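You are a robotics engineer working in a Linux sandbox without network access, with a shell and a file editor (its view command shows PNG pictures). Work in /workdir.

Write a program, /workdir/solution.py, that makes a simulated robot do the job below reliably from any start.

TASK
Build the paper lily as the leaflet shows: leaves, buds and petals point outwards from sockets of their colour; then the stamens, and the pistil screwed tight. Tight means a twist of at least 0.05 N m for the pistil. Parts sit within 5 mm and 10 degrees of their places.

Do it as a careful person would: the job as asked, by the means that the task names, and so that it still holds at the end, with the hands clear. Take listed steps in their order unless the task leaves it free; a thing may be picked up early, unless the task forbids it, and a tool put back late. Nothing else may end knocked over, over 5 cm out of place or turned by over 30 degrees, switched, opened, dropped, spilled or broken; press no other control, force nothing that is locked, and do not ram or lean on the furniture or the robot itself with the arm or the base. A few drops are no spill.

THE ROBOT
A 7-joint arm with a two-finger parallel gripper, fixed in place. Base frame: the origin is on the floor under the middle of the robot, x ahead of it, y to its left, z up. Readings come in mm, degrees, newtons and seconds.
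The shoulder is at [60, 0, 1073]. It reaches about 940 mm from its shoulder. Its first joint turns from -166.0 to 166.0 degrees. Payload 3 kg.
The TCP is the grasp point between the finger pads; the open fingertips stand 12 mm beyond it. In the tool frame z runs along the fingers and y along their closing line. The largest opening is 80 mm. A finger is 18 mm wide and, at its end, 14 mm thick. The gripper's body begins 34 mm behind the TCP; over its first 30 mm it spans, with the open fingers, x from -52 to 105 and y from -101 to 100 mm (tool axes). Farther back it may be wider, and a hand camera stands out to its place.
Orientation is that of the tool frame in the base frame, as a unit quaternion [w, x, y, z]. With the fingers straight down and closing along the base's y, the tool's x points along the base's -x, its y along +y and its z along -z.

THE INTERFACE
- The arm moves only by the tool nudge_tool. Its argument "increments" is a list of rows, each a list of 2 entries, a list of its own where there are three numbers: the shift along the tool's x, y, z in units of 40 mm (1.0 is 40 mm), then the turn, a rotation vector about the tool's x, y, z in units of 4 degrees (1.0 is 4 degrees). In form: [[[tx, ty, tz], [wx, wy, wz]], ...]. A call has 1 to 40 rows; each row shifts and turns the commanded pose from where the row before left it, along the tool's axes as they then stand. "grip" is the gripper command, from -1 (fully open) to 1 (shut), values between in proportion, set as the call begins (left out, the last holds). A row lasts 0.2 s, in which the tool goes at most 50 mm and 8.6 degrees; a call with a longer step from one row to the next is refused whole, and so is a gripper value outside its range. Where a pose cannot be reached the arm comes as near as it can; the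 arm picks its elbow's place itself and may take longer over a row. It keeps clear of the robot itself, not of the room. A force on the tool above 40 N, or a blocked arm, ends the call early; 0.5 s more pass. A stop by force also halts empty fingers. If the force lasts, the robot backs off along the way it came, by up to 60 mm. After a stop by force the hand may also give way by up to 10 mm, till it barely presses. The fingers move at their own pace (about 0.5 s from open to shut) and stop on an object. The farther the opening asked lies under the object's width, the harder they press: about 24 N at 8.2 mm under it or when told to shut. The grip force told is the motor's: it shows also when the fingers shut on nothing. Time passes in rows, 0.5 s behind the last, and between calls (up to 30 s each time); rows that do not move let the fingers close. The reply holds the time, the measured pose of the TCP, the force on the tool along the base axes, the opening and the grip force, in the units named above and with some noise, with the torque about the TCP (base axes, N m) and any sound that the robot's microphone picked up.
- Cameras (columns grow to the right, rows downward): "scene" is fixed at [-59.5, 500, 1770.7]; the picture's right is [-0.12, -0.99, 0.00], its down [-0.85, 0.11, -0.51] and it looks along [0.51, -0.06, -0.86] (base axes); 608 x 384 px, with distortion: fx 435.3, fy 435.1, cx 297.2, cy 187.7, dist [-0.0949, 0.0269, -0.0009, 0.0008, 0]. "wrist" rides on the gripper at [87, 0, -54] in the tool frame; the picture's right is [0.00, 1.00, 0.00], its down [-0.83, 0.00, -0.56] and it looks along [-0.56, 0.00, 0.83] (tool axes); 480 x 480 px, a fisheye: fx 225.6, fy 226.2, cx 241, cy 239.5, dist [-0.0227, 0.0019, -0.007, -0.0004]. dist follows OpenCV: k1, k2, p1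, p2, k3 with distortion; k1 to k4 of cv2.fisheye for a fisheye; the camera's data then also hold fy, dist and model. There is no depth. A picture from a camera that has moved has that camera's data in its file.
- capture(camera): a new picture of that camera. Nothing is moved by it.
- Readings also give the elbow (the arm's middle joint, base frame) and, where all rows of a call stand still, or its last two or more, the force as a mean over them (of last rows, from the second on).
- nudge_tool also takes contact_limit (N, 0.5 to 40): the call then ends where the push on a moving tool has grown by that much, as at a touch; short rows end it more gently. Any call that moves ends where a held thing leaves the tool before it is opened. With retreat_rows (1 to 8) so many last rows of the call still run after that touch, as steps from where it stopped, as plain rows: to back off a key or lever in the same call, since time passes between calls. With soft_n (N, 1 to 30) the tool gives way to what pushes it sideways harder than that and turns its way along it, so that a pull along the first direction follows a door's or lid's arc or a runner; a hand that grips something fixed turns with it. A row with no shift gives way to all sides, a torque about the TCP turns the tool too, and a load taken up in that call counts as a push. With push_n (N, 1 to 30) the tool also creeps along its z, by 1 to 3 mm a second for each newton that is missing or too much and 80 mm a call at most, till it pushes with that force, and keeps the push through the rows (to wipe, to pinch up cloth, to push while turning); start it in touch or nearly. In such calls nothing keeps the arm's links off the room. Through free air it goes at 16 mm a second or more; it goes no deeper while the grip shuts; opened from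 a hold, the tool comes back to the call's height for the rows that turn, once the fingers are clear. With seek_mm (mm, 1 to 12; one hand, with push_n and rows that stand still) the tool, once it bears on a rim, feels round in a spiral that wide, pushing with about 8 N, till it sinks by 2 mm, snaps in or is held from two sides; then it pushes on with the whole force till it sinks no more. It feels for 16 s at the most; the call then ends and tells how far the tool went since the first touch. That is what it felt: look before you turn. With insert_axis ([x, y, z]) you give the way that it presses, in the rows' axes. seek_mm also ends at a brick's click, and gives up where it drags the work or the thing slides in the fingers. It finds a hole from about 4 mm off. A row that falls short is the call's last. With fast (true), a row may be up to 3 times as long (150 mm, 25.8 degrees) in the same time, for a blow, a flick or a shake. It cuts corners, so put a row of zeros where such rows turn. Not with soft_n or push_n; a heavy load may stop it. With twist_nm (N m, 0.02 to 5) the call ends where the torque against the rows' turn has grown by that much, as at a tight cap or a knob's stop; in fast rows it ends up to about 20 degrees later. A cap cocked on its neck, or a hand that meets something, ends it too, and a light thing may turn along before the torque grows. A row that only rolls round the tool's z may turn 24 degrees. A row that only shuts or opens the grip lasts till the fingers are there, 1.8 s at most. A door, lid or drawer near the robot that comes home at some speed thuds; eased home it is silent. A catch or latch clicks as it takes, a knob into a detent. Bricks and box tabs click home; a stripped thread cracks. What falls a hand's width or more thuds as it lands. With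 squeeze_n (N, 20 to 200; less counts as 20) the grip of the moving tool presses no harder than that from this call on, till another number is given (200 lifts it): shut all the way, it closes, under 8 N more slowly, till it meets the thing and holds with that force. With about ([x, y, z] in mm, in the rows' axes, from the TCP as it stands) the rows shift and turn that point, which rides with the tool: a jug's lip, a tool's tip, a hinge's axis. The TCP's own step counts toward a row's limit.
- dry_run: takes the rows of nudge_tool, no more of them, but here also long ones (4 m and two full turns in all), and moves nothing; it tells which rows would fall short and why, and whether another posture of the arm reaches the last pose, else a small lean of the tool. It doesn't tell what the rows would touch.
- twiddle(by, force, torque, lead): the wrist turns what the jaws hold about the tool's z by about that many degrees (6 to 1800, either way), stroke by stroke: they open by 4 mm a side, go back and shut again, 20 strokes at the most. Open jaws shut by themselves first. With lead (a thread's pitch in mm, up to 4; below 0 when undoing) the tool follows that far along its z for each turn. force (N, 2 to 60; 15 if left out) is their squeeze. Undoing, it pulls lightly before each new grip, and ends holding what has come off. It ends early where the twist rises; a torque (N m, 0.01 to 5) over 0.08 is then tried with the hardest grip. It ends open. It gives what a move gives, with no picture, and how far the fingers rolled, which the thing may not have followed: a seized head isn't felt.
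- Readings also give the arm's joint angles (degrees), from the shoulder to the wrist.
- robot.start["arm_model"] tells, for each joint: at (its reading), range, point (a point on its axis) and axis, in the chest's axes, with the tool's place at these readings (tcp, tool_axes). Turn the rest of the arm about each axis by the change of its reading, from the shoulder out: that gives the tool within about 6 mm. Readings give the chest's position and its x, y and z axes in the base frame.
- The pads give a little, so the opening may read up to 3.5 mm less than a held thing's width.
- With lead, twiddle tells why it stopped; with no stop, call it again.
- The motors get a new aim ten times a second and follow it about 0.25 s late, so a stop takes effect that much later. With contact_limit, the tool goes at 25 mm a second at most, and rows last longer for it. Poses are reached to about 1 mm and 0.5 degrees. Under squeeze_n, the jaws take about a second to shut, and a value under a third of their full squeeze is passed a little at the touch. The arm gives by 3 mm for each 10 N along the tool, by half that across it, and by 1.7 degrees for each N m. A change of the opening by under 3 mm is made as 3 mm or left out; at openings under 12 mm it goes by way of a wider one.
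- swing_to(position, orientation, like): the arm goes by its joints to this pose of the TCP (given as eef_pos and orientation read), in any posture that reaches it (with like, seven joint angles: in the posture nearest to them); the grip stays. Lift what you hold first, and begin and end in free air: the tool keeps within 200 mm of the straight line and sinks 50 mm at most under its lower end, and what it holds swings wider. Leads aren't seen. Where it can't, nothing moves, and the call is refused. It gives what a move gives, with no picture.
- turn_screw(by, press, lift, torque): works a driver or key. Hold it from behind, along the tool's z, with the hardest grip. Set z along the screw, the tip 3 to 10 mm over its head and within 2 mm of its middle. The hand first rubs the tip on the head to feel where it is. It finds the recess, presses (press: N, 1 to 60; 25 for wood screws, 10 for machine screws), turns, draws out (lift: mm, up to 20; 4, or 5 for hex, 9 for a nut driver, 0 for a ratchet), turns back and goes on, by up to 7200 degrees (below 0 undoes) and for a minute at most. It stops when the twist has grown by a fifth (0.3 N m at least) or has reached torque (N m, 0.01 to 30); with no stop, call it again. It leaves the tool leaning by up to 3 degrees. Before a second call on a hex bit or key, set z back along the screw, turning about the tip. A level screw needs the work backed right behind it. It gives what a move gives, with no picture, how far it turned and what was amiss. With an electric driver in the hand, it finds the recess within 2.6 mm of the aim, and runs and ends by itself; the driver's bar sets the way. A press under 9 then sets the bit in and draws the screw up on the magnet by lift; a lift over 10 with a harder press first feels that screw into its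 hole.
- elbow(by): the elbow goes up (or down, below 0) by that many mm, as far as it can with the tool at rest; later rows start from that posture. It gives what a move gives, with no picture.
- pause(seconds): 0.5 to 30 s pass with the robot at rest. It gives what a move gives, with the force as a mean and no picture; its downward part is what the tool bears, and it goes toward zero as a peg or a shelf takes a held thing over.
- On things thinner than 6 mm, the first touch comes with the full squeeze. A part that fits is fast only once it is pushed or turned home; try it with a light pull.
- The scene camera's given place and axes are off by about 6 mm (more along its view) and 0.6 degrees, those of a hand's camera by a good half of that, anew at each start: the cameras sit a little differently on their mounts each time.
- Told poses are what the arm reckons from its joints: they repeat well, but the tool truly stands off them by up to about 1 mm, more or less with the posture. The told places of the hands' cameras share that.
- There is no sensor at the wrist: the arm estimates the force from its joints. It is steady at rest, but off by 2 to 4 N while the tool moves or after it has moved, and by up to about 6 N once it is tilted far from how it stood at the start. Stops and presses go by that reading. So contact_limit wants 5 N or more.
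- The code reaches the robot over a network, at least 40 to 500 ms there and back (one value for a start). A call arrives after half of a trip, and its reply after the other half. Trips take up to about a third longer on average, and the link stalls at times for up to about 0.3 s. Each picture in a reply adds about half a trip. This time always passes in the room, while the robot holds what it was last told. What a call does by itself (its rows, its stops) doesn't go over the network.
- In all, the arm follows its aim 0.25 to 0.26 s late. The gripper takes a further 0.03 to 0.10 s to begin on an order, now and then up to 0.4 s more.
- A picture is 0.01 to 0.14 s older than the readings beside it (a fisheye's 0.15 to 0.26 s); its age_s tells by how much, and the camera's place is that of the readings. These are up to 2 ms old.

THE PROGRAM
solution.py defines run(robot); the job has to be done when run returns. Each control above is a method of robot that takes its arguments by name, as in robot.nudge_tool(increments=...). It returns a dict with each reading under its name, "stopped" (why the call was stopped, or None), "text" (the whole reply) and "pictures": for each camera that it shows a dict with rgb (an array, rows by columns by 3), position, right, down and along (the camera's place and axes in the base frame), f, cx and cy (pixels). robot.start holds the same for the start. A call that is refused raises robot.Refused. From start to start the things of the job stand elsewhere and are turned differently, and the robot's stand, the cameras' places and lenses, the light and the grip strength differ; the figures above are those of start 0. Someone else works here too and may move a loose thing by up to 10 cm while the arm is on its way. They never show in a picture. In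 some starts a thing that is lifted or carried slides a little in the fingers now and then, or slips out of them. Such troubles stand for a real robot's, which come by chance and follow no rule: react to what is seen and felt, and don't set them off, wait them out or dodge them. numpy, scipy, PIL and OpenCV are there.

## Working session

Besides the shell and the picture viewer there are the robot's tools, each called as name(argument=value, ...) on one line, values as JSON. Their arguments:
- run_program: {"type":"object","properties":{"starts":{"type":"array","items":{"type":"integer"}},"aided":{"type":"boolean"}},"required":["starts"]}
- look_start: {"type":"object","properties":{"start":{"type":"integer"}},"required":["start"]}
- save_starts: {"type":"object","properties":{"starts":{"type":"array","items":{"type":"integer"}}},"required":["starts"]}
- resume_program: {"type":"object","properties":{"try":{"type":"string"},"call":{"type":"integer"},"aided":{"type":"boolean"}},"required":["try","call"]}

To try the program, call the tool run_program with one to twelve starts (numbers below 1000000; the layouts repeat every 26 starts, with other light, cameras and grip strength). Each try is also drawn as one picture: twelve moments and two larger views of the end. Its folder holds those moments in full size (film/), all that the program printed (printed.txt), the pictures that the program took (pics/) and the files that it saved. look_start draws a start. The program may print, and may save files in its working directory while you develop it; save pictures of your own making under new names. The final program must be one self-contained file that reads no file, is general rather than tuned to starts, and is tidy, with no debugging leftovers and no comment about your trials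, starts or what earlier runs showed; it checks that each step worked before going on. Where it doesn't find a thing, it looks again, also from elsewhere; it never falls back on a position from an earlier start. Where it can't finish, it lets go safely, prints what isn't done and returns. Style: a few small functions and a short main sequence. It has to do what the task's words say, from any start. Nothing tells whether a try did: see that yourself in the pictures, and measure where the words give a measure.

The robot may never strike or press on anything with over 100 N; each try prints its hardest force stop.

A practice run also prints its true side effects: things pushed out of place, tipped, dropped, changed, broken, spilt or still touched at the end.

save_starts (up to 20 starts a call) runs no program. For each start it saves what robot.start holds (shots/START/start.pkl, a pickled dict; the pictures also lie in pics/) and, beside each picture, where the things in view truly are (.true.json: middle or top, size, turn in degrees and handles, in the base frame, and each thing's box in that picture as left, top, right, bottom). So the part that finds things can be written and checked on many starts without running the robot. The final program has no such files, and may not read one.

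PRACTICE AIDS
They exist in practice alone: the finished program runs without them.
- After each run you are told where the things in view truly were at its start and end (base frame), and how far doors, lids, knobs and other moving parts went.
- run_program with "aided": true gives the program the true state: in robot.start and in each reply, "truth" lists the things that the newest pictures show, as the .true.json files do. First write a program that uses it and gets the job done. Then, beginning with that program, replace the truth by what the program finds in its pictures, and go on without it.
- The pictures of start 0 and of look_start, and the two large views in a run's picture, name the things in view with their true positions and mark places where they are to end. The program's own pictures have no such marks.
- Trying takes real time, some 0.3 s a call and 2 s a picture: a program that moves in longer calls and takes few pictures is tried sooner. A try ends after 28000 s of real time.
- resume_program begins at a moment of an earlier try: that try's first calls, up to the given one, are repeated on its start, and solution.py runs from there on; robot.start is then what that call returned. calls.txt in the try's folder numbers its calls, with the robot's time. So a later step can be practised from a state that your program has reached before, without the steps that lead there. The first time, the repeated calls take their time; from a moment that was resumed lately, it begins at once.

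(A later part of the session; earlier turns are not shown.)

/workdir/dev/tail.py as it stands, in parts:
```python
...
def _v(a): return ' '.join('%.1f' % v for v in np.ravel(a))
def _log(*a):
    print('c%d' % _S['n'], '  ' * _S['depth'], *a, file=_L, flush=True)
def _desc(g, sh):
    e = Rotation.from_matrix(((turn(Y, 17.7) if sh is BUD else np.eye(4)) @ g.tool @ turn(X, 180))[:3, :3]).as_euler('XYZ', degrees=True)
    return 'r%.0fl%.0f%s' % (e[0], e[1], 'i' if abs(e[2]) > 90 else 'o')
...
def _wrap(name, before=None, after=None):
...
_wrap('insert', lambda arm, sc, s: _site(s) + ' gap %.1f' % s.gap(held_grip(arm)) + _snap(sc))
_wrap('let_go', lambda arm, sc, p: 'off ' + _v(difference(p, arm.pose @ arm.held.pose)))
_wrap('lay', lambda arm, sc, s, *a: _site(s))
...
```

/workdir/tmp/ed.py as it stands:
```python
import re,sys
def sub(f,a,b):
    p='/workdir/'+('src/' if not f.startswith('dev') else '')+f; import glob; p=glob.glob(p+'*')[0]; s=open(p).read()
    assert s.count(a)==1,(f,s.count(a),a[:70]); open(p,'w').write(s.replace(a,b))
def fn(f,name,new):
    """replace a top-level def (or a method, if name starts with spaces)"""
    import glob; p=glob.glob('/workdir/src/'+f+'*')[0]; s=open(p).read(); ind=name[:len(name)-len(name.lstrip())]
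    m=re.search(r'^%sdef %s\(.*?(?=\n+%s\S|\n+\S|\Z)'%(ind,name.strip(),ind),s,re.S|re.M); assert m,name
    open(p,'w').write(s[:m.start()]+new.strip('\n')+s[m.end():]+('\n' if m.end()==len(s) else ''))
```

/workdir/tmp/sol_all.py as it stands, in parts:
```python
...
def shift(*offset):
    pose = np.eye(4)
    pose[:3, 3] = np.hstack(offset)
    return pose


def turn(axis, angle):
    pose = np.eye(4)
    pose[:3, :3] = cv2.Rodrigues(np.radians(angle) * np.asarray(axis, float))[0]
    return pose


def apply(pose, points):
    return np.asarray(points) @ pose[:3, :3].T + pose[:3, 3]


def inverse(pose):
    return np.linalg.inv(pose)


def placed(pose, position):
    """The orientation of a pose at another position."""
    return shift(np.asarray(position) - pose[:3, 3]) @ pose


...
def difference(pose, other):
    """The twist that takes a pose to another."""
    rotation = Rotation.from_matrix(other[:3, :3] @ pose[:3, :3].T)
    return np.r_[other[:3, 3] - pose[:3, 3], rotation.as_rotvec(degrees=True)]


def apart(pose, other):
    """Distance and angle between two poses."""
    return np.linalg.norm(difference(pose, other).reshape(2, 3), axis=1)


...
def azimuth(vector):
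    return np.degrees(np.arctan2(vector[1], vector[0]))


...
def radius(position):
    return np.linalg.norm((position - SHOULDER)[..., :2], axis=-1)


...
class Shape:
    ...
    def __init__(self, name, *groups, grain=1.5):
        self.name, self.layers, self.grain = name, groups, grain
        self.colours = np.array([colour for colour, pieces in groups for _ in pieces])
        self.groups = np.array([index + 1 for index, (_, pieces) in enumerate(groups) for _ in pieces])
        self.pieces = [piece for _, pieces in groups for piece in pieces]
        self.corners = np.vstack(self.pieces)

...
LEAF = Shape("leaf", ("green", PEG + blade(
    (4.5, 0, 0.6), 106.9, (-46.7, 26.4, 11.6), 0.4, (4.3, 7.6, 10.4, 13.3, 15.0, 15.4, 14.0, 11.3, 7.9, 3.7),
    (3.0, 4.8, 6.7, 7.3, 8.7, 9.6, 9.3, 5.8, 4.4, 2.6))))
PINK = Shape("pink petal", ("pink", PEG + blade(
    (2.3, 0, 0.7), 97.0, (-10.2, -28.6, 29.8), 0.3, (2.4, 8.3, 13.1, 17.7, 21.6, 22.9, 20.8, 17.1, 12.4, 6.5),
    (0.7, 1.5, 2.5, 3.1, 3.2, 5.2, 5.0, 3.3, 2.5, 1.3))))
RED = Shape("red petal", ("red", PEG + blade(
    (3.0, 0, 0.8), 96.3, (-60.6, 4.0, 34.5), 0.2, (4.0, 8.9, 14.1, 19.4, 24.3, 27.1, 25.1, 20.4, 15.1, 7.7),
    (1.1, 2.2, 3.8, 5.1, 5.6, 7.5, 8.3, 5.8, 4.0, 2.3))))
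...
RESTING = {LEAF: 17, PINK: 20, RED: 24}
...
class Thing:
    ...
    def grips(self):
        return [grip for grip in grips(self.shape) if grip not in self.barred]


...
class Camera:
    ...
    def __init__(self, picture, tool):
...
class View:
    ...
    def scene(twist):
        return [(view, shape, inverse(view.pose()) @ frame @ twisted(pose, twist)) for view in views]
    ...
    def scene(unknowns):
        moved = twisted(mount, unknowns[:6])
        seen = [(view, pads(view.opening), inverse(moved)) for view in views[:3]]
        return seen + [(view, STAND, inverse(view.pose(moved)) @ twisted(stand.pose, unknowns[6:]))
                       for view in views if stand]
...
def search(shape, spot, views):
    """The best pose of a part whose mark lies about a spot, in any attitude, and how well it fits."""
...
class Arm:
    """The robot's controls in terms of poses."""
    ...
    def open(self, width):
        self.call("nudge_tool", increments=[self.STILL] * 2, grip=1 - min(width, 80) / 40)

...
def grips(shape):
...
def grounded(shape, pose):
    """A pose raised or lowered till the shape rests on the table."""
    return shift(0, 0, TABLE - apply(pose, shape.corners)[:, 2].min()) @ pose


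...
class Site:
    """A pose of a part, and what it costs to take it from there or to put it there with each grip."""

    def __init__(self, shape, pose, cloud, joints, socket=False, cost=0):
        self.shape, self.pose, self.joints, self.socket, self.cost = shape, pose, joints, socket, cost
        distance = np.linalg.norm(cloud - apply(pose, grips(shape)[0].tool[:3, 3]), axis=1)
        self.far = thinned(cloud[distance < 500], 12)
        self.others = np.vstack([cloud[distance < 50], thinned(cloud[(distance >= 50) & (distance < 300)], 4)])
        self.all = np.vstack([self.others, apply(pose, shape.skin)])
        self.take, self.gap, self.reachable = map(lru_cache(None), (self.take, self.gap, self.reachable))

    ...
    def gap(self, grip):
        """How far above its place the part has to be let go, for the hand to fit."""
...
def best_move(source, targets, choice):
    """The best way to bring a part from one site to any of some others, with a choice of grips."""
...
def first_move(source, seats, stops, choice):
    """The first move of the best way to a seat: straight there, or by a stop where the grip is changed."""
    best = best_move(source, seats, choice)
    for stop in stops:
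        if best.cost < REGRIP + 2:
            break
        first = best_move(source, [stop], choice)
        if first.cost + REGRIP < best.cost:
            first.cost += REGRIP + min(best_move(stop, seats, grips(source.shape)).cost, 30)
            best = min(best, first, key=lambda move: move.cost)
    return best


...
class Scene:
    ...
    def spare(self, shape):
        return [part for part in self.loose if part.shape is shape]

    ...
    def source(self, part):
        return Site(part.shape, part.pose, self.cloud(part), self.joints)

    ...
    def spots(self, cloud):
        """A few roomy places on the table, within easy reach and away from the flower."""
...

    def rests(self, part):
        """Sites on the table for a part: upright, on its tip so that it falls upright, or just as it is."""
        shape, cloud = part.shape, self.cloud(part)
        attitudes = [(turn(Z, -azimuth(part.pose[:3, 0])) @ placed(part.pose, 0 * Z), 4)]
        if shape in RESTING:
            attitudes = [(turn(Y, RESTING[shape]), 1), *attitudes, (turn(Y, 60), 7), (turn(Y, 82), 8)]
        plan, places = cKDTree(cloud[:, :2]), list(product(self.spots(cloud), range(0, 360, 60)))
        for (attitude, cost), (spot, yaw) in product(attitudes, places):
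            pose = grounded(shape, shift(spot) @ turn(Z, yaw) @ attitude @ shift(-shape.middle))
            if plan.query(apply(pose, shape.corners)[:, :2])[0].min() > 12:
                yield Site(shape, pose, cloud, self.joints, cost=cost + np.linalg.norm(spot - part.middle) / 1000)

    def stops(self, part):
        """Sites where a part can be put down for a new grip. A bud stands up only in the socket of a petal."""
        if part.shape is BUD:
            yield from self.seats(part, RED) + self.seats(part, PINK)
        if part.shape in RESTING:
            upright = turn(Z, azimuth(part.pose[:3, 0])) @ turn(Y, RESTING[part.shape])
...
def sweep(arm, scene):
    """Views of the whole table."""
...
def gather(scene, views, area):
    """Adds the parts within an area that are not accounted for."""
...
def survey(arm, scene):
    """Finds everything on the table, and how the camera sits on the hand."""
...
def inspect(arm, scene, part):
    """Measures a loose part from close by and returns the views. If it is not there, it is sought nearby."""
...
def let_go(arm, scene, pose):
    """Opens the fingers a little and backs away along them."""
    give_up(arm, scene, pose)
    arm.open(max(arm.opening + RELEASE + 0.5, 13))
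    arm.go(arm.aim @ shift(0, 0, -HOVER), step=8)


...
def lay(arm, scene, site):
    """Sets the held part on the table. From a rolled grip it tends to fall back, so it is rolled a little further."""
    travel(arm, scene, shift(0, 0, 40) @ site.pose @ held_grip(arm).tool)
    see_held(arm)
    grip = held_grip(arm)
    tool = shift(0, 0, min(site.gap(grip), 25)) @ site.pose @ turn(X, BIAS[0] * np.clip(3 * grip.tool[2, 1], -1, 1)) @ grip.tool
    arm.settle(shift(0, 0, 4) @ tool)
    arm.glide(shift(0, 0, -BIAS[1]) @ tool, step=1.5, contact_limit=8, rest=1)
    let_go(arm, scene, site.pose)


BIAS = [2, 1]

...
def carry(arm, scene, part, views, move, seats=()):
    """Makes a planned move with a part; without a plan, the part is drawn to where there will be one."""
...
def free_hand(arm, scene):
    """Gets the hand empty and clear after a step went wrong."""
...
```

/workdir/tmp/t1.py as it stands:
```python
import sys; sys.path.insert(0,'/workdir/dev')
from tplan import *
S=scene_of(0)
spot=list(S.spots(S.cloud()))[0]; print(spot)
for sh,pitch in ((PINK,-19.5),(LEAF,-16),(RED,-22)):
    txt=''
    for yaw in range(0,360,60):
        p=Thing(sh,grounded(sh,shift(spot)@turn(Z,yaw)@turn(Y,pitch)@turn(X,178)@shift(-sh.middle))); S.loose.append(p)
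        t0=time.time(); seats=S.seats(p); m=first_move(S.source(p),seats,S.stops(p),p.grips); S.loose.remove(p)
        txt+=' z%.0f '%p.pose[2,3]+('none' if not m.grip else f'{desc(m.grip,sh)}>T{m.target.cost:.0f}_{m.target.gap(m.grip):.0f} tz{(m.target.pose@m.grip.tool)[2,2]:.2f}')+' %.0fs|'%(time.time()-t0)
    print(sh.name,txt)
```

```bash
cd /workdir; cat > tmp/e.py <<'EOF'
from ed import *
sub('p4','''    def __init__(self, shape, pose, cloud, joints, socket=False, cost=0):
        self.shape, self.pose, self.joints, self.socket, self.cost = shape, pose, joints, socket, cost
''','''    def __init__(self, shape, pose, cloud, joints, socket=False, cost=0, end=None):
        self.shape, self.pose, self.joints, self.socket, self.cost = shape, pose, joints, socket, cost
        self.end = end or self  # the site to which a part falls that is let go here
''')
sub('p4','best_move(stop, seats, grips(source.shape))','best_move(stop.end, seats, grips(source.shape))')
fn('p5','    rests','''
    def rests(self, part):
        """Sites on the table for a part: upright, just as it is, or on its tip so that it falls upright."""
        shape, cloud = part.shape, self.cloud(part)
        plan, places = cKDTree(cloud[:, :2]), list(product(self.spots(cloud), range(0, 360, 60)))

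        def sites(attitude, cost):
            poses = (grounded(shape, shift(spot) @ turn(Z, yaw) @ attitude @ shift(-shape.middle)) for spot, yaw in places)
            return [Site(shape, pose, cloud, self.joints, cost=cost + apart(pose, part.pose)[0] / 1000)
                    for pose in poses if plan.query(apply(pose, shape.corners)[:, :2])[0].min() > 12]
        yield from (upright := sites(turn(Y, RESTING[shape]), 1) if shape in RESTING else [])
        yield from sites(turn(Z, -azimuth(part.pose[:3, 0])) @ placed(part.pose, 0 * Z), 4)
        tip = shift(shape.corners[shape.corners[:, 0].argmax()])
        for angle, site in product((40, 62), upright):
            pose = grounded(shape, site.pose @ tip @ turn(Y, angle) @ inverse(tip))
            yield Site(shape, pose, cloud, self.joints, cost=site.cost + 4 + angle / 20, end=site)
''')
sub('p6','''    let_go(arm, scene, site.pose)


BIAS''','''    let_go(arm, scene, site.end.pose)


BIAS''')
sub('dev/tail.py',"""_wrap('let_go', lambda arm, sc, p: 'off ' + _v(difference(p, arm.pose @ arm.held.pose)))""","""_wrap('let_go', lambda arm, sc, p: 'off ' + _v(difference(np.eye(4), inverse(p) @ arm.pose @ arm.held.pose)))""")
EOF
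cd tmp && python3 e.py && cd .. && ./mk && ./py tmp/t1.py
```

```text
1699 solution.py
[ 80. 658.   0.]
pink petal  z748 r-180l0i>T8_2 tz0.14 4s| z748 r-180l0i>T8_2 tz0.14 4s| z748 r-180l0i>T8_2 tz0.14 4s| z748 r-180l0i>T8_2 tz0.14 4s| z748 r-180l0i>T8_2 tz0.14 3s| z748 r-180l0i>T8_2 tz0.14 3s|
leaf  z748 r180l-10i>T8_0 tz0.02 4s| z748 r180l-10i>T8_0 tz0.02 4s| z748 r180l-10i>T8_0 tz0.02 4s| z748 r180l-10i>T8_0 tz0.02 4s| z748 r-180l0i>T8_4 tz0.19 3s| z748 r-180l0i>T8_4 tz0.19 3s|
red petal  z755 r-180l0i>T8_0 tz0.07 3s| z755 r-180l0i>T8_0 tz0.07 3s| z755 r-180l0i>T8_0 tz0.07 3s| z755 r-180l0i>T8_0 tz0.07 3s| z755 r-180l0i>T8_0 tz0.07 3s| z755 r-180l0i>T8_0 tz0.07 3s|
```

```bash
cd /workdir; cat > tmp/only.py <<'EOF'
def _roll(p): return Rotation.from_matrix(p[:3, :3]).as_euler('ZYX', degrees=True)[2]
def _run(robot):
    arm = Arm(robot); scene = Scene(arm.joints); survey(arm, scene); out = []
    def get(sh, near):
        for _ in range(4):
            try:
                if not scene.spare(sh): gather(scene, sweep(arm, scene), True)
                part = min(scene.spare(sh), key=lambda p: np.linalg.norm(p.middle - near))
                return part, inspect(arm, scene, part)
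            except Trouble: pass
    def upright(sh, near):
        txt = ''
        for k in range(5):
            part, views = get(sh, near); txt += ' %.0f' % _roll(part.pose)
            if abs(_roll(part.pose)) < 12: break
            BIAS[:] = [(1, 1), (3, 1), (5, 1), (7, 1), (3, 0)][_S.setdefault('k', 0) % 5]; _S['k'] += 1
            move = best_move(scene.source(part), [s for s in scene.stops(part) if not 4 <= s.cost < 5], part.grips)
            if not move.grip: txt += ' none'; break
            txt += ' [%s T%d g%.0f b%d/%d]' % (_desc(move.grip, sh), move.target.cost, move.target.gap(move.grip), *BIAS)
            try: carry(arm, scene, part, views, move)
            except Trouble as t: txt += ' (%s)' % str(t)[:30]; free_hand(arm, scene)
            near = part.middle
        print(sh.name[:4], txt); _log('RESULT', txt); return part, views
    for sh, todo in ((PINK, 'fss'), (RED, 'fssss'), (LEAF, 'fsss')):
        near = min(scene.spare(sh), key=lambda p: abs(radius(p.middle) - 600)).middle
        part, views = upright(sh, near)
        for n, what in enumerate(todo):
            tip = shift(sh.corners[sh.corners[:, 0].argmax()]); cloud = scene.cloud(part)
            base = [s for s in scene.rests(part) if s.cost < 3]
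            sites = [Site(sh, grounded(sh, s.pose @ (tip @ turn(Y, 90) @ inverse(tip) if what == 'f' else turn(X, 22 * (-1) ** n))), cloud, arm.joints, cost=s.cost) for s in base]
            move = best_move(scene.source(part), sites, part.grips)
            if not move.grip: print('no', what); continue
            try: carry(arm, scene, part, views, move)
            except Trouble as t: print(t); free_hand(arm, scene)
            part, views = upright(sh, part.middle)
EOF
./mk tmp/only.py
```

```text
1734 solution.py
```

run_program(starts=[26,31,33])

```text
start 26: the program ran to its end; ended at 2307 s after 1486 calls; force stops 0; side effects: lily leaf on the floor; lily outer on the floor; lily inner on the floor; picture: runs/033_start26/film.png
truly, at the start (base frame, mm): flower stand middle [544.0, 403.0, 809.0], turned -45.0 degrees; paper leaf middle [432.0, 698.0, 745.0], turned 75.0 degrees; paper leaf middle [264.0, 546.0, 767.0], turned 45.0 degrees; paper leaf middle [364.0, 376.0, 745.0], turned -79.0 degrees; paper bud middle [645.0, 468.0, 747.0], turned 41.0 degrees; paper bud middle [895.0, -4.0, 747.0], turned 176.0 degrees; pink petal middle [263.0, 421.0, 749.0], turned 47.0 degrees; pink petal middle [347.0, 767.0, 745.0], turned -159.0 degrees; pink petal middle [476.0, 578.0, 745.0], turned 139.0 degrees; red petal middle [726.0, 250.0, 751.0], turned -110.0 degrees; red petal middle [908.0, 273.0, 746.0], turned 2.0 degrees; red petal middle [826.0, 135.0, 751.0], turned 98.0 degrees; stamen ring middle [489.0, 275.0, 766.0], turned 25.0 degrees; pistil middle [663.0, 140.0, 783.0], turned -138.0 degrees; peg board middle [707.0, 158.0, 750.0], turned -48.0 degrees
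truly, at the end (base frame, mm): flower stand middle [544.0, 403.0, 809.0], turned -45.0 degrees; paper leaf middle [432.0, 698.0, 745.0], turned 75.0 degrees; paper leaf middle [708.0, -187.0, 5.0], turned 57.0 degrees; paper leaf middle [813.0, -104.0, 744.0], turned -111.0 degrees; paper bud middle [645.0, 468.0, 747.0], turned 41.0 degrees; paper bud middle [895.0, -4.0, 747.0], turned 176.0 degrees; pink petal middle [82.0, 658.0, 745.0], turned 110.0 degrees; pink petal middle [347.0, 767.0, 745.0], turned -159.0 degrees; red petal middle [908.0, 273.0, 746.0], turned 2.0 degrees; red petal middle [160.0, 754.0, 746.0], turned -110.0 degrees; stamen ring middle [489.0, 275.0, 766.0], turned 25.0 degrees; pistil middle [663.0, 140.0, 783.0], turned -138.0 degrees; peg board middle [707.0, 158.0, 750.0], turned -48.0 degrees
pink  -0
the pink petal slipped out of the fingers
pink  31 [r-26l0o T1 g0 b1/1] -0
pink  -39 [r26l0i T0 g0 b3/1] -40 [r26l-6o T0 g0 b5/1] -39 [r26l-6o T0 g0 b7/1] -40 [r26l-6o T0 g0 b3/0] (the pink petal slipped out of ) -39 [r26l0o T1 g0 b1/1]
the pink petal is not under the fingers
pink  -39 [r26l0i T0 g0 b3/1] -39 [r26l-6o T0 g0 b5/1] -40 [r26l-6i T0 g0 b7/1] -39 [r26l0o T1 g0 b3/0] -39 [r26l-6i T0 g0 b1/1]
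red   0
red   -1
red   -46 [r30l-12o T0 g0 b3/1] -41 [r30l-6o T0 g0 b5/1] -57 [r60l-6o T5 g0 b7/1] -44 [r26l-12o T0 g0 b3/0] -44 [r26l-12o T0 g0 b1/1]
the red petal is not under the fingers
red   -44 [r26l-18o T0 g0 b3/1] -43 [r26l-18o T0 g0 b5/1] -44 [r30l-18o T0 g2 b7/1] -44 [r30l-18i T0 g0 b3/0] 0
red   -44 [r30l-12i T1 g0 b1/1] (the red petal slipped out of t) 44 [r-30l-12o T1 g0 b3/1] -44 [r30l-18o T1 g0 b5/1] -44 [r30l0o T0 g0 b7/1] -44 [r30l-6o T0 g0 b3/0]
the red petal is not under the fingers
red   -44 [r30l-6o T0 g0 b1/1] -44 [r30l0o T0 g0 b3/1] -44 [r30l-12o T1 g0 b5/1] -44 [r30l0o T0 g0 b7/1] (the red petal slipped out of t) -44 [r30l0i T0 g0 b3/0]
leaf  -0
leaf  -0
the leaf slipped out of the fingers
leaf  -41 [r26l-6o T1 g0 b1/1] -0
leaf  59 [r-44l-6o T1 g20 b3/1] (the leaf slipped out of the fi) 59 [r-44l-6i T1 g20 b5/1] -53 [r36l-12o T1 g4 b7/1] -53 [r44l-18i T0 g17 b3/0] -54 [r60l0i T7 g0 b1/1] (the fingers missed the leaf)
the leaf is not under the fingers
leaf  -52 [r60l-6i T7 g0 b3/1] (the fingers missed the leaf) -52 [r60l-6o T7 g0 b5/1] (the fingers missed the leaf) -52 [r60l-12i T7 g0 b7/1] (the fingers missed the leaf) -52 [r60l0o T7 g0 b3/0] (the fingers missed the leaf) -52 [r60l6i T7 g0 b1/1] (the fingers missed the leaf)
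mounted 0 calls 1486 cpu 161 troubles 20 ['c68 the pink petal slipped out of the fingers', 'c89 the pink petal is not where it was', 'c249 the pink petal slipped out of the fingers', 'c283 the pink petal is not under the fingers']

start 31: the program ran to its end; ended at 2803 s after 1686 calls; force stops 1, the hardest at 40 N; side effects: lily leaf on the floor; picture: runs/033_start31/film.png
truly, at the start (base frame, mm): flower stand middle [542.0, 289.0, 809.0], turned -114.0 degrees; paper leaf middle [305.0, 261.0, 745.0], turned -49.0 degrees; paper leaf middle [416.0, 184.0, 745.0], turned -137.0 degrees; paper leaf middle [130.0, 596.0, 745.0], turned 17.0 degrees; paper bud middle [489.0, 72.0, 747.0], turned -82.0 degrees; paper bud middle [859.0, -21.0, 747.0], turned 90.0 degrees; pink petal middle [320.0, 687.0, 745.0], turned -169.0 degrees; pink petal middle [442.0, 405.0, 745.0], turned 23.0 degrees; pink petal middle [124.0, 417.0, 752.0], turned 81.0 degrees; red petal middle [469.0, 92.0, 746.0], turned -104.0 degrees; red petal middle [768.0, -148.0, 746.0], turned 174.0 degrees; red petal middle [660.0, 184.0, 746.0], turned -34.0 degrees; stamen ring middle [726.0, 8.0, 775.0], turned 92.0 degrees; pistil middle [629.0, 14.0, 783.0], turned -135.0 degrees; peg board middle [247.0, 460.0, 750.0], turned -45.0 degrees
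truly, at the end (base frame, mm): flower stand middle [542.0, 289.0, 809.0], turned -114.0 degrees; paper leaf middle [-2.0, 608.0, 745.0], turned 3.0 degrees; paper leaf middle [416.0, 184.0, 745.0], turned -137.0 degrees; paper leaf middle [-64.0, 433.0, 17.0], turned 41.0 degrees; paper bud middle [489.0, 72.0, 747.0], turned -82.0 degrees; paper bud middle [859.0, -21.0, 747.0], turned 90.0 degrees; pink petal middle [320.0, 687.0, 745.0], turned -169.0 degrees; pink petal middle [449.0, 549.0, 745.0], turned 9.0 degrees; pink petal middle [124.0, 417.0, 752.0], turned 81.0 degrees; red petal middle [469.0, 92.0, 746.0], turned -104.0 degrees; red petal middle [768.0, -148.0, 746.0], turned 174.0 degrees; red petal middle [87.0, 692.0, 746.0], turned 66.0 degrees; stamen ring middle [726.0, 8.0, 775.0], turned 92.0 degrees; pistil middle [629.0, 14.0, 783.0], turned -135.0 degrees; peg board middle [247.0, 460.0, 750.0], turned -45.0 degrees
pink  0
pink  180 [r-180l0i T8 g2 b1/1] -39 [r26l0o T0 g0 b3/1] -40 [r26l0i T0 g0 b5/1] -40 [r26l-12i T0 g0 b7/1] 38 [r-26l-6o T0 g0 b3/0]
the pink petal is not under the fingers
pink  -40 [r26l-6o T0 g0 b1/1] -40 [r26l0o T0 g0 b3/1] 39 [r-26l-12o T0 g0 b5/1] 38 [r-26l-6o T0 g0 b7/1] -40 [r26l-12o T0 g0 b3/0]
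the pink petal is not under the fingers
pink  -40 [r26l-6i T0 g0 b1/1] 1
red   -44 [r30l-18o T1 g0 b3/1] 43 [r-30l0o T0 g0 b5/1] -44 [r30l-18o T0 g1 b7/1] -43 [r30l-18o T0 g0 b3/0] -43 [r30l-18o T0 g0 b1/1]
the red petal is not under the fingers
red   -37 [r36l-12o T1 g4 b3/1] -44 [r30l-12o T0 g0 b5/1] -44 [r30l-18o T0 g0 b7/1] -44 [r30l-18o T0 g0 b3/0] -44 [r26l-12i T0 g0 b1/1]
red   -42 [r30l-18o T0 g0 b3/1] 42 [r-30l0o T0 g0 b5/1] -44 [r30l-18o T0 g0 b7/1] -44 [r30l-18i T0 g0 b3/0] 43 [r-30l0o T0 g0 b1/1]
red   42 [r-30l0o T0 g0 b3/1] 43 [r-30l0i T0 g0 b5/1] -44 [r30l-18o T0 g0 b7/1] -44 [r30l-12o T0 g0 b3/0] 43 [r-30l0o T0 g0 b1/1]
red   -41 [r30l-6o T0 g0 b3/1] -44 [r30l0o T0 g0 b5/1] -44 [r30l-18i T0 g0 b7/1] 43 [r-30l0o T0 g0 b3/0] -44 [r30l-18o T0 g0 b1/1]
the red petal is not under the fingers
red   -44 [r26l-12o T0 g0 b3/1] -44 [r30l-18o T1 g0 b5/1] -44 [r30l-6o T0 g0 b7/1] -44 [r30l0o T0 g0 b3/0] -44 [r30l-18o T0 g0 b1/1]
leaf  -0
leaf  -1
leaf  -52 [r36l-12o T1 g4 b3/1] -53 [r44l-12o T0 g18 b5/1] (the fingers missed the leaf) -52 [r44l-12i T0 g18 b7/1] -53 [r36l-12o T0 g4 b3/0] -52 [r36l-12i T0 g4 b1/1]
o(arm, scene, site.end.pose)
    ~~~~~~^^^^^^^^^^^^^^^^^^^^^^^^^^^
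  File "solution.py", line 1661, in g
    try: r = f(*a, **k)
             ~^^^^^^^^^
  File "solution.py", line 1326, in let_go
    arm.go(arm.aim @ shift(0, 0, -HOVER), step=8)
    ~~~~~~^^^^^^^^^^^^^^^^^^^^^^^^^^^^^^^^^^^^^^^
  File "solution.py", line 771, in go
    raise Trouble(stopped)
<run_path>.Trouble: the arm fell short

mounted 0 calls 1686 cpu 223 troubles 9 ['c229 the pink petal is not under the fingers', 'c376 the pink petal is not under the fingers', 'c574 the red petal is not under the fingers', 'c1238 the red petal is not under the fingers']

start 33: the program ran to its end; ended at 2339 s after 1417 calls; force stops 0; side effects: lily leaf is still touched; picture: runs/033_start33/film.png
truly, at the start (base frame, mm): flower stand middle [695.0, 352.0, 809.0], turned 135.0 degrees; paper leaf middle [299.0, 787.0, 745.0], turned 45.0 degrees; paper leaf middle [560.0, 402.0, 745.0], turned 8.0 degrees; paper leaf middle [535.0, 644.0, 745.0], turned 32.0 degrees; paper bud middle [806.0, -22.0, 750.0], turned -49.0 degrees; paper bud middle [625.0, 29.0, 747.0], turned -174.0 degrees; pink petal middle [235.0, 440.0, 745.0], turned 139.0 degrees; pink petal middle [407.0, 342.0, 745.0], turned 128.0 degrees; pink petal middle [471.0, 698.0, 745.0], turned 63.0 degrees; red petal middle [572.0, 247.0, 746.0], turned -77.0 degrees; red petal middle [820.0, 184.0, 773.0], turned 45.0 degrees; red petal middle [946.0, 29.0, 746.0], turned 40.0 degrees; stamen ring middle [699.0, -32.0, 766.0], turned -43.0 degrees; pistil middle [700.0, 85.0, 783.0], turned -135.0 degrees; peg board middle [318.0, 530.0, 750.0], turned -45.0 degrees
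truly, at the end (base frame, mm): flower stand middle [695.0, 352.0, 809.0], turned 135.0 degrees; paper leaf middle [299.0, 787.0, 745.0], turned 45.0 degrees; paper leaf middle [367.0, 420.0, 879.0], turned 29.0 degrees; paper leaf middle [535.0, 644.0, 745.0], turned 32.0 degrees; paper bud middle [806.0, -22.0, 750.0], turned -49.0 degrees; paper bud middle [625.0, 29.0, 747.0], turned -174.0 degrees; pink petal middle [235.0, 440.0, 745.0], turned 139.0 degrees; pink petal middle [403.0, 321.0, 745.0], turned -97.0 degrees; pink petal middle [471.0, 698.0, 745.0], turned 63.0 degrees; red petal middle [104.0, 644.0, 746.0], turned 72.0 degrees; red petal middle [820.0, 184.0, 773.0], turned 45.0 degrees; red petal middle [946.0, 29.0, 746.0], turned 40.0 degrees; stamen ring middle [699.0, -32.0, 766.0], turned -43.0 degrees; pistil middle [700.0, 85.0, 783.0], turned -135.0 degrees; peg board middle [318.0, 530.0, 750.0], turned -45.0 degrees
pink  1
pink  178 [r-180l0i T8 g2 b1/1] (it found no way there; nothing) 178 [r180l-10i T8 g0 b3/1] -40 [r26l-6o T0 g0 b5/1] -39 [r30l-6o T0 g1 b7/1] -39 [r30l-6o T0 g1 b3/0]
the pink petal is not under the fingers
pink  -40 [r26l0i T0 g0 b1/1] -0
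pink  38 [r-26l-12o T0 g0 b3/1] -40 [r30l0o T0 g1 b5/1] -41 [r26l-12o T0 g0 b7/1] -40 [r30l0o T0 g1 b3/0] -40 [r26l-12o T0 g0 b1/1]
red   -44 [r36l-18o T0 g3 b3/1] 43 [r-30l0o T1 g0 b5/1] -44 [r30l-18o T1 g0 b7/1] -44 [r30l-18i T1 g0 b3/0] -44 [r30l-18o T1 g0 b1/1]
the red petal is not under the fingers
red   -44 [r30l-18o T1 g0 b3/1] -44 [r30l-18i T1 g0 b5/1] -44 [r30l-18o T1 g0 b7/1] -44 [r30l-18o T1 g0 b3/0] -44 [r30l-18o T1 g0 b1/1]
the red petal is not under the fingers
red   -44 [r30l-18o T1 g0 b3/1] -44 [r36l-18o T1 g3 b5/1] -44 [r30l-18o T0 g0 b7/1] -44 [r30l-18o T0 g0 b3/0] -44 [r30l0o T0 g1 b1/1]
the red petal is not under the fingers
red   -44 [r30l-18i T1 g0 b3/1] -44 [r30l-18o T0 g0 b5/1] -44 [r30l-18o T1 g0 b7/1] -44 [r30l-18o T0 g0 b3/0] -44 [r30l-12o T0 g0 b1/1]
the red petal is not under the fingers
red   -43 [r30l-18o T1 g0 b3/1] -44 [r30l-18o T0 g0 b5/1] -44 [r30l-6o T0 g0 b7/1] -44 [r30l-18o T1 g0 b3/0] -44 [r30l-18o T0 g0 b1/1]
the red petal is not under the fingers
red   -44 [r30l-12o T0 g0 b3/1] -44 [r30l-18o T1 g0 b5/1] -44 [r30l-18o T0 g0 b7/1] -44 [r30l-18o T0 g0 b3/0] -40 [r26l0o T0 g0 b1/1]
leaf  -0
solution.py", line 1661, in g
    try: r = f(*a, **k)
             ~^^^^^^^^^
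  File "solution.py", line 1374, in lay
    travel(arm, scene, shift(0, 0, 40) @ site.pose @ held_grip(arm).tool)
    ~~~~~~^^^^^^^^^^^^^^^^^^^^^^^^^^^^^^^^^^^^^^^^^^^^^^^^^^^^^^^^^^^^^^^
  File "solution.py", line 1152, in travel
    raise Trouble("no free way for the hand")
<run_path>.Trouble: no free way for the hand

mounted 0 calls 1417 cpu 200 troubles 11 ['c91 it found no way there; nothing moved', 'c93 it found no way there; nothing moved', 'c234 the pink petal is not under the fingers', 'c609 the red petal is not under the fingers']
```

```bash
cd /workdir; ./lg 033_start33 560 800 "carry|held-plan|let_go|inspect ->|cl[0-9]|see_held|sq" | head -50; echo; ./lg 033_start26 30 130 | head -60
```

```text
c562 sq25 op 10.1 g22 F 0.4 -2.9 2.9 
c566 f107 see_held red petal v 95 q 0.91 (0.91 0.96) d -0.1 -0.4 -0.3 -5.1 -1.0 0.7
c566 take_hold -> held-plan 0.2 -0.2 0.2 -5.1 -0.9 0.6
c570 f108 see_held red petal v 96 q 0.93 (0.93 0.92) d -0.1 0.1 -0.1 -0.4 0.1 0.1
c572 let_go off 0.3 -1.1 -0.5 2.8 0.1 -0.2
c581 inspect -> red petal 184.3 629.7 750.9 102.7 20.6 -44.3 r676 low -3.4
c581 carry 5.6 r30l-18o table1(191.2 634.3 753.9 120.0 24.0 0.0) gap 0.0
c591 sq25 op 10.1 g22 F 2.3 -1.3 1.4 
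c595 f112 see_held red petal v 100 q 0.72 (0.72 0.71) d 0.2 -0.0 0.2 -0.0 1.0 0.3
c595 take_hold -> held-plan 0.1 0.2 0.6 -0.1 0.6 0.1
c599 f113 see_held red petal v 101 q 0.68 (0.68 0.68) d -0.0 0.0 0.1 0.7 -0.1 -0.1
c601 let_go off -0.2 -0.1 -0.3 -0.8 -0.5 -0.2
c603 carry 1.6 r0l-18i table1(107.0 674.3 834.4 -0.0 66.0 180.0) gap 0.0
c617 inspect -> red petal 186.2 630.7 751.2 104.6 20.8 -44.3 r676 low -3.3
c617 carry 5.5 r30l-18o table1(191.2 634.3 753.9 120.0 24.0 0.0) gap 0.0
c627 sq25 op 10.1 g22 F 2.2 -1.4 3.6 
c631 f118 see_held red petal v 106 q 0.69 (0.45 0.69) d -0.2 0.6 0.3 3.2 0.8 0.9
c631 take_hold -> held-plan -0.6 0.2 0.5 3.1 1.0 0.6
c635 f119 see_held red petal v 107 q 0.63 (0.63 0.65) d -0.1 0.4 -0.1 0.5 -0.3 -0.5
c637 let_go off 0.3 0.5 -0.7 -2.8 0.0 0.1
c646 inspect -> red petal 186.1 631.4 750.3 105.8 20.8 -43.9 r676 low -4.1
c646 carry 5.8 r30l-18i table1(191.2 634.3 753.9 120.0 24.0 0.0) gap 0.0
c654 sq25 op 10.1 g24 F 1.2 -1.3 3.1 
c658 f123 see_held red petal v 111 q 0.92 (0.92 0.92) d -0.1 -0.1 -0.4 -3.3 -1.2 -0.5
c658 take_hold -> held-plan -0.3 -0.2 0.1 -3.2 -1.2 -0.4
c662 f124 see_held red petal v 112 q 0.94 (0.94 0.93) d 0.1 0.0 -0.1 0.4 -0.3 0.5
c665 let_go off 0.1 -0.1 -0.7 4.9 -0.0 -0.1
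c674 inspect -> red petal 178.2 625.4 751.3 97.6 21.1 -44.5 r673 low -3.8
c674 carry 5.5 r30l-18o table1(191.2 634.3 753.9 120.0 24.0 0.0) gap 0.0
c683 sq25 op 10.1 g24 F 1.6 -1.2 2.6 
c687 f129 see_held red petal v 116 q 0.71 (0.58 0.71) d 0.1 1.2 -0.5 4.1 -0.1 0.3
c687 take_hold -> held-plan -0.2 0.7 -0.3 4.1 -0.4 0.3
c691 f130 see_held red petal v 117 q 0.65 (0.65 0.64) d 0.0 0.3 -0.0 0.5 -0.3 -0.4
c694 let_go off 0.3 -0.2 -1.2 -7.0 -0.2 -0.1
c703 inspect -> red petal 188.3 632.1 750.9 107.3 20.6 -44.3 r676 low -3.3
c703 carry 5.6 r30l-18o table1(191.2 634.3 753.9 120.0 24.0 0.0) gap 0.0
c713 sq25 op 10.1 g22 F 0.9 -1.6 3.5 
c717 f134 see_held red petal v 121 q 0.66 (0.35 0.66) d -0.3 0.4 0.2 3.8 2.6 1.1
c717 take_hold -> held-plan -0.2 0.3 0.1 3.4 2.5 1.0
c721 f135 see_held red petal v 122 q 0.59 (0.59 0.61) d 0.0 0.4 -0.0 0.6 -0.5 -0.6
c724 let_go off 0.1 0.1 0.2 -3.2 0.1 0.0
c733 inspect -> red petal 185.4 631.0 750.6 104.3 20.4 -44.2 r676 low -3.3
c733 carry 5.8 r30l-18o table1(191.2 634.3 753.9 120.0 24.0 0.0) gap 0.0
c741 sq25 op 10.1 g22 F 1.6 -1.7 4.7 
c745 f139 see_held red petal v 126 q 0.69 (0.69 0.69) d 0.3 0.1 0.0 1.0 1.6 0.6
c745 take_hold -> held-plan 0.4 0.3 0.4 1.3 1.7 0.4
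c749 f140 see_held red petal v 127 q 0.60 (0.60 0.60) d 0.0 -0.0 -0.0 0.6 -0.1 -0.0
c751 let_go off 0.3 0.3 -1.4 -0.9 -0.1 -0.1
c753 carry 1.3 r0l0i table1(191.2 634.3 754.5 120.0 24.0 -22.0) gap 0.0
c767 inspect -> red petal 185.6 630.2 750.9 104.2 20.4 -44.2 r675 low -3.0

c32 gather 
c32 f0 search red petal v 6 3 5 4 q 0.87 d 6.3 -50.0 -8.4 -18.3 13.1 96.9
c32 f1 search red petal v 6 3 2 7 q 0.85 d 17.5 47.4 -11.7 19.4 11.4 -106.8
c32 f2 search red petal v 6 3 7 5 q 0.73 d -43.4 -16.8 1.1 -51.0 16.0 8.5
c32 f3 search red petal v 6 3 7 5 q 0.47 d 76.2 -1.6 -33.4 25.4 -45.6 -145.2
c32 f4 search red petal v 6 3 2 7 q 0.59 d 6.8 -77.7 -38.4 -7.0 7.5 75.9
c32 f5 search red petal v 6 3 5 4 q 0.80 d 36.8 -77.7 -22.4 -19.0 14.7 95.7
c32 f6 search red petal v 6 3 2 5 q 0.73 d 2.9 84.0 1.6 25.2 10.1 -104.7
c32 f7 search pink petal v 7 2 8 1 q 0.93 d 38.2 -31.4 2.1 -24.4 6.3 137.6
c32 f8 search pink petal v 8 1 7 9 q 0.91 d 44.2 15.0 3.1 27.5 7.7 -156.9
c32 f9 search pink petal v 1 2 8 0 q 0.86 d -42.9 -29.8 1.6 23.1 24.7 41.9
c32 f10 search leaf v 2 1 7 0 q 0.90 d -10.1 54.7 0.0 11.2 13.8 -78.8
c32 f11 search leaf v 8 7 1 2 q 0.90 d -13.0 -51.7 1.1 -10.8 14.5 74.6
c32 f12 search leaf v 1 8 2 0 q 0.85 d -34.6 -35.0 -15.7 -0.3 3.8 45.1
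c32 f13 search bud v 7 2 6 3 q 0.79 d -59.1 -18.7 -6.1 56.1 24.7 31.7
c32 f14 search bud v 5 6 4 3 q 0.81 d 54.9 -29.9 -5.3 -9.2 -120.6 -131.5
c32 f15 search pistil v 3 6 4 2 q 0.77 d -0.6 -0.9 -62.5 1.0 -0.5 33.3
c32 f16 search stamen ring v 2 3 6 1 q 0.85 d 1.0 -1.4 -11.0 0.4 0.3 -155.5
c45 f17 locate_stand flower v 10 11 12 13 q 0.67 (0.67 0.67) d -0.2 -1.2 -0.1 0.0 -0.0 -0.1
c45 locate_stand -> 544.7 403.0 739.5 -45.0 0.0 0.0
c45 survey -> stand 544.7 403.1 739.5 -45.1 0.1 0.0 r630 loose 13
c53 f18 inspect pink petal v 14 15 q 0.95 (0.95 0.95) d 0.1 -1.9 0.3 -1.6 0.7 -0.2
c53 inspect -> pink petal 510.3 548.7 754.4 139.2 19.9 -0.3 r712 low 0.4
c53 RESULT -0
c53 carry 1.9 r0l-12i table1(14.6 658.1 836.6 -0.0 70.0 180.0) gap 0.0
c58 f19 pick pink petal v 16 q 0.94 d 0.1 -0.4 0.8 -0.5 0.0 0.1
c58 f20 pick pink petal v 14 15 16 q 0.94 d -0.2 -0.1 0.2 -0.4 0.1 -0.2
c62 sq25 op 8.1 g25 F 0.6 -0.6 0.7 
c66 f21 see_held pink petal v 17 q 0.83 (0.83 0.84) d -0.3 0.0 -0.1 0.3 0.2 -0.1
c66 take_hold -> held-plan 0.4 0.0 -0.6 0.3 0.1 -0.1
c66 lay table1(14.6 658.1 836.6 -0.0 70.0 180.0)
c68 TROUBLE the pink petal slipped out of the fingers
c68 free_hand 
c69 SOUND ['heard: thud']
c76 f22 inspect pink petal v 18 19 q 0.00 (0.00 0.01) d 0.1 -0.4 0.0 -0.7 0.7 -0.5
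c76 f23 search pink petal v 18 19 q 0.01 d -43.1 -50.8 -30.5 -86.1 -52.6 -20.4
c76 seek 
c89 gather 
c89 TROUBLE the pink petal is not where it was
c96 f24 inspect pink petal v 24 25 q 0.80 (0.80 0.80) d 0.5 -2.3 -0.5 1.6 -0.5 -0.1
c96 inspect -> pink petal 229.6 389.9 753.2 46.9 12.0 31.3 r463 low -0.6
c96 carry 4.2 r-26l0o table1(102.3 619.6 754.1 120.0 20.0 0.0) gap 0.0
c101 f25 pick pink petal v 26 q 0.59 d -0.1 -0.5 -0.0 0.9 0.8 0.4
c101 f26 pick pink petal v 24 25 26 q 0.69 d -0.2 -0.3 -0.2 1.0 0.3 0.2
c105 sq25 op 10.0 g20 F -0.1 0.8 0.3 
c109 f27 see_held pink petal v 27 q 0.52 (0.52 0.54) d -0.7 -0.1 -0.2 1.7 1.5 -0.5
c109 take_hold -> held-plan -0.7 -0.4 -0.3 1.7 1.7 -0.3
c109 lay table1(102.3 619.6 754.1 120.0 20.0 0.0)
c114 f28 see_held pink petal v 28 q 0.51 (0.51 0.52) d -0.1 -0.0 -0.0 0.6 0.7 -0.3
c116 let_go off 0.2 0.5 0.6 0.8 0.0 -0.2
c125 f29 inspect pink petal v 29 30 q 0.91 (0.91 0.91) d -0.5 1.4 0.6 0.2 -0.4 -0.4
c125 inspect -> pink petal 101.7 620.9 754.6 119.5 20.0 -0.5 r659 low 0.6
c125 RESULT 31 [r-26l0o T1 g0 b1/1] -0
c125 carry 1.4 r-0l0o table1(102.3 619.6 754.7 120.0 20.0 -22.0) gap 0.0
c130 f30 pick pink petal v 31 q 0.83 d 0.3 -0.5 -0.5 1.0 0.4 0.1
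c130 f31 pick pink petal v 29 30 31 q 0.85 d 0.3 -0.4 -0.4 0.7 0.2 0.1
```

```bash
cd /workdir; cat > tmp/t2.py <<'EOF'
import re,collections,sys
R=collections.defaultdict(list)
for run in sys.argv[1:]:
    g=None
    for l in open(f'runs/{run}/log.txt'):
        if m:=re.search(r'carry [\d.]+ r(-?\d+)l(-?\d+)(\w) table(\d).* (-?[\d.]+) (-?[\d.]+)\) gap',l): g=[int(m[1]),int(m[2]),m[3],int(m[4]),float(m[6])]; off=None; q=0
        if (m:=re.search(r'see_held.* q ([\d.]+)',l)): q=float(m[1])
        if (m:=re.search(r'let_go off (.*)',l)) and g: off=[float(x) for x in m[1].split()]
        if (m:=re.search(r'inspect -> (\w+)( petal)? (.*) r\d',l)) and g and off:
            roll=float(m[3].split()[5])
            if g[3]<2 and abs(g[4])<1 and abs(g[0])>1 and abs(g[0])<50: R[m[1],g[0]>0].append((off[3],'%+.0f%s%s'%(off[3],g[2],'-0+'[0 if roll<-12 else 2 if roll>12 else 1].replace('0','OK'))))
            g=None
for k in sorted(R): print(k,' '.join(t for _,t in sorted(R[k])))
EOF
python3 tmp/t2.py 033_start26 033_start31 033_start33; ./sm 033_start26 130 1486 | grep -B4 -A3 -E "slipped|SOUND" | head -70
```

```text
('leaf', False) -5i-
('leaf', True) -7o- -3o- -3o- -1oOK -1oOK -1oOK +2iOK +2i- +5i-
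('pink', False) +1oOK +3o- +5o+ +7o-
('pink', True) -7o- -7o- -7o- -5o- -5o- -5o- -5o- -3o+ -3o- -3o- -3o- -1o- +1iOK +1iOK +3i- +3i- +5i- +5i- +7i+
('red', False) -4i- +3o+ +3o- +3o- +5o- +5o- +5o-
('red', True) -7o- -7o- -7o- -7o- -7o- -7o- -7o- -7o- -7o- -7o- -7o- -7o- -7o- -5o- -5o- -5o- -5o- -5o- -5o- -5o- -5o- -5o- -5o- -5o- -3o- -3o+ -3o- -3o- -3o+ -3o- -3o- -3o- -3o- -3o- -3o+ -3o- -3o- -3o- -3o- -3o+ -3o- -3o- -3o- -3o- -3o- -3o- -3o- -1o- -1o- +1iOK +3iOK +3i- +3i+ +3i- +5i- +7i+
c224 lay table0(86 615 754 94 20 0)
c231 let_go off 0.2 -0.2 0.1 -7.0 -0.2 0.1
c240 @pink 81 615 752 85 16 -40 r659 low -0.3
c240 carry 3.8 r26l-6o table0(81 615 754 85 20 0) gap 0
c249 TROUBLE the pink slipped out of the fingers
c257 @pink 79 615 752 74 16 -39 r659 low -0.4
c257 carry 4.3 r26l0o table1(102 619 754 120 20 0) gap 0
c269 held-plan 0.1 -0.5 -0.3 0.2 -0.2 0.2
--
c435 carry 2.9 r0l-18i table1(757 -102 834 60 66 180) gap 0
c449 held-plan 0.1 0 -0.5 0 -0.5 0
c449 lay table1(757 -102 834 60 66 180)
c456 let_go off -0.5 0.2 -0.2 -0.1 0.2 -0.3
c459 SOUND ['heard: thud']
c460 SOUND ['heard: thud']
c479 TROUBLE the red is not where it was
c487 @red 833 90 754 98 19 -0.6 r778 low 0.7
c487 carry 2.0 r-0l-6o table1(834 -49 754 180 24 -22) gap 0
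--
c818 @red 209 743 752 176 20 -44 r738 low -0.5
c818 carry 4.8 r30l-12i table1(140 781 753 -60 24 0) gap 0.1
c830 held-plan 0.6 -0.2 -0.2 -1.2 -0.1 -0.4
c830 lay table1(140 781 753 -60 24 0)
c832 TROUBLE the red slipped out of the fingers
c840 @red 148 780 753 -66 19 44 r740 low 0.5
c840 carry 4.7 r-30l-12o table1(186 782 753 -120 24 0) gap 0.1
c853 held-plan 0.1 0.2 0 -1.3 -0.6 0
--
c1052 @red 149 786 751 -74 19 -43 r757 low -0.6
c1052 carry 4.5 r30l0o table0(149 786 753 -74 24 0) gap 0.5
c1065 held-plan -2.6 2.2 1.1 -8.3 -13 0.6
c1065 lay table0(149 786 753 -74 24 0)
c1067 TROUBLE the red slipped out of the fingers
c1075 @red 156 797 753 -90 20 -43 r761 low -0.1
c1075 carry 4.1 r30l0i table0(156 797 753 -90 24 0) gap 0.5
c1089 held-plan 0 0 0.3 1.2 -1.1 -0.9
--
c1106 carry 1.9 r0l-6i table1(750 -116 849 60 73 180) gap 0
c1120 held-plan -0.3 0 -0.2 -0.1 -0.9 0.1
c1120 lay table1(750 -116 849 60 73 180)
c1130 let_go off -0.1 0.9 -0.1 -0.1 -0.1 0.1
c1133 SOUND ['heard: thud']
c1153 TROUBLE the leaf is not where it was
c1161 @leaf 354 426 754 -79 16 -0.1 r485 low -0.1
c1161 carry 1.7 r-0l0o table1(739 -49 756 0 17 -22) gap 0
c1175 held-plan -0.5 0 0.7 0.2 0.4 -0.1
c1175 lay table1(739 -49 756 0 17 -22)
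c1177 TROUBLE the leaf slipped out of the fingers
c1198 TROUBLE the leaf is not where it was
c1207 @leaf 614 238 751 -33 8.0 -40 r637 low -1.0
c1207 carry 5.1 r26l-6o table1(764 -8.0 755 -60 17 0) gap 0
--
c1266 carry 12 r-44l-6o table1(763 -91 755 60 17 0) gap 19
c1273 cl8 op 24 g0 F -1.1 0 0.7 stopped in row 5
c1278 held-plan 0 0.3 1.3 -0.7 1.4 -1.4
c1278 lay table1(763 -91 755 60 17 0)
c1280 TROUBLE the leaf slipped out of the fingers
c1288 @leaf 788 -24 751 -39 7.2 59 r759 low 1.6
c1288 carry 11 r-44l-6i table1(812 -92 755 120 17 0) gap 19
c1300 held-plan -0.1 0.4 0.9 3.0 -2.4 -0.8
```

```bash
cd /workdir; cat > tmp/t3.py <<'EOF'
import re,collections,sys,glob
for run in sorted(glob.glob('runs/02[7-9]*')+glob.glob('runs/03[0-2]*')):
    g=None
    try: L=open(f'{run}/log.txt')
    except: continue
    for l in L:
        if m:=re.search(r'carry [\d.]+ (r(-?\d+)l(-?\d+)(\w)) socket.* gap ([\d.]+)',l): g=m; c=l.split()[0]; n=0; tr=''; off=''
        elif 'carry' in l: g=None
        if g and 'see_held' in l: n+=1
        if g and 'TROUBLE' in l: tr+=l.split('TROUBLE')[1].strip()[:25]
        if g and (m:=re.search(r'let_go off (.*)',l)): off=m[1]
        if g and (m:=re.search(r'inspect -> (\w+)( petal)? (.*) r\d',l)):
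            if abs(int(g[2]))>5 and m[1]!='bud': print(run[5:],c,m[1],g[1],'gap',g[5],'pecks',n-3,'off',off,'->',' '.join(m[3].split()[2:]),tr)
            g=None
EOF
python3 tmp/t3.py; ./sm 030_start26 0 900 | grep -E "carry|TROUBLE" | head -40
```

```text
027_start9 c270 leaf r26l12i gap 2.8 pecks 3 off -1.7 -1.2 5.8 -1.2 -1.3 0.3 -> 782.0 -146.8 32.1 -4.1 
030_start37 c246 leaf r-36l12i gap 4.9 pecks -3 off  -> 752.1 20.3 10.0 59.5 the fingers meet somethin
c52 carry 14 r-80l0o table6(748 -29 746 0 2.2 74) gap 0
c82 carry 1.8 r0l18i socket(578 436 776 45 0 0) gap 3.5
c138 carry 5.9 r0l-12i table1(87 718 755 0 17 0) gap 0
c194 carry 1.7 r0l18i socket(556 356 776 -75 0 0) gap 3.7
c241 carry 17 r-80l0i socket(524 408 849 165 0 0) gap 0
c269 carry 17 r-80l15i socket(539 420 855 105 0 0) gap 0
c307 carry 6.5 r0l36i socket(532 449 776 104 0 0) gap 2.1
c355 carry 17 r-80l30i socket(539 420 855 105 0 0) gap 0
c391 carry 6.6 r0l36i socket(590 390 776 -15 0 0) gap 2.3
c437 carry 3.7 r0l18i socket(559 417 849 45 0 0) gap 5.6
c475 carry 6.8 r0l18i socket(559 417 849 44 0 0) gap 3.5
c516 carry 11 r-26l-6i table1(113 679 754 60 20 0) gap 0
c542 carry 4.2 r0l6i socket(524 408 849 165 0 0) gap 6.3
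c605 carry 5.0 r0l24i socket(549 382 849 -75 0 0) gap 5.1
c610 TROUBLE the pink is not under the fingers
c647 TROUBLE the pink is not where it was
c670 carry none
c677 TROUBLE the arm fell short
c700 TROUBLE no place to look from
c755 carry none
c784 carry 62 r180l18o table6(91 718 747 0 -19 178) gap 0
c812 carry 60 r180l24o table6(91 718 747 0 -20 178) gap 0
c839 carry 60 r180l18o table6(91 718 747 0 -19 178) gap 0
c865 carry 60 r180l24o table6(91 718 746 0 -20 178) gap 0
c890 carry 60 r-180l24i table6(91 718 747 0 -20 177) gap 0
```

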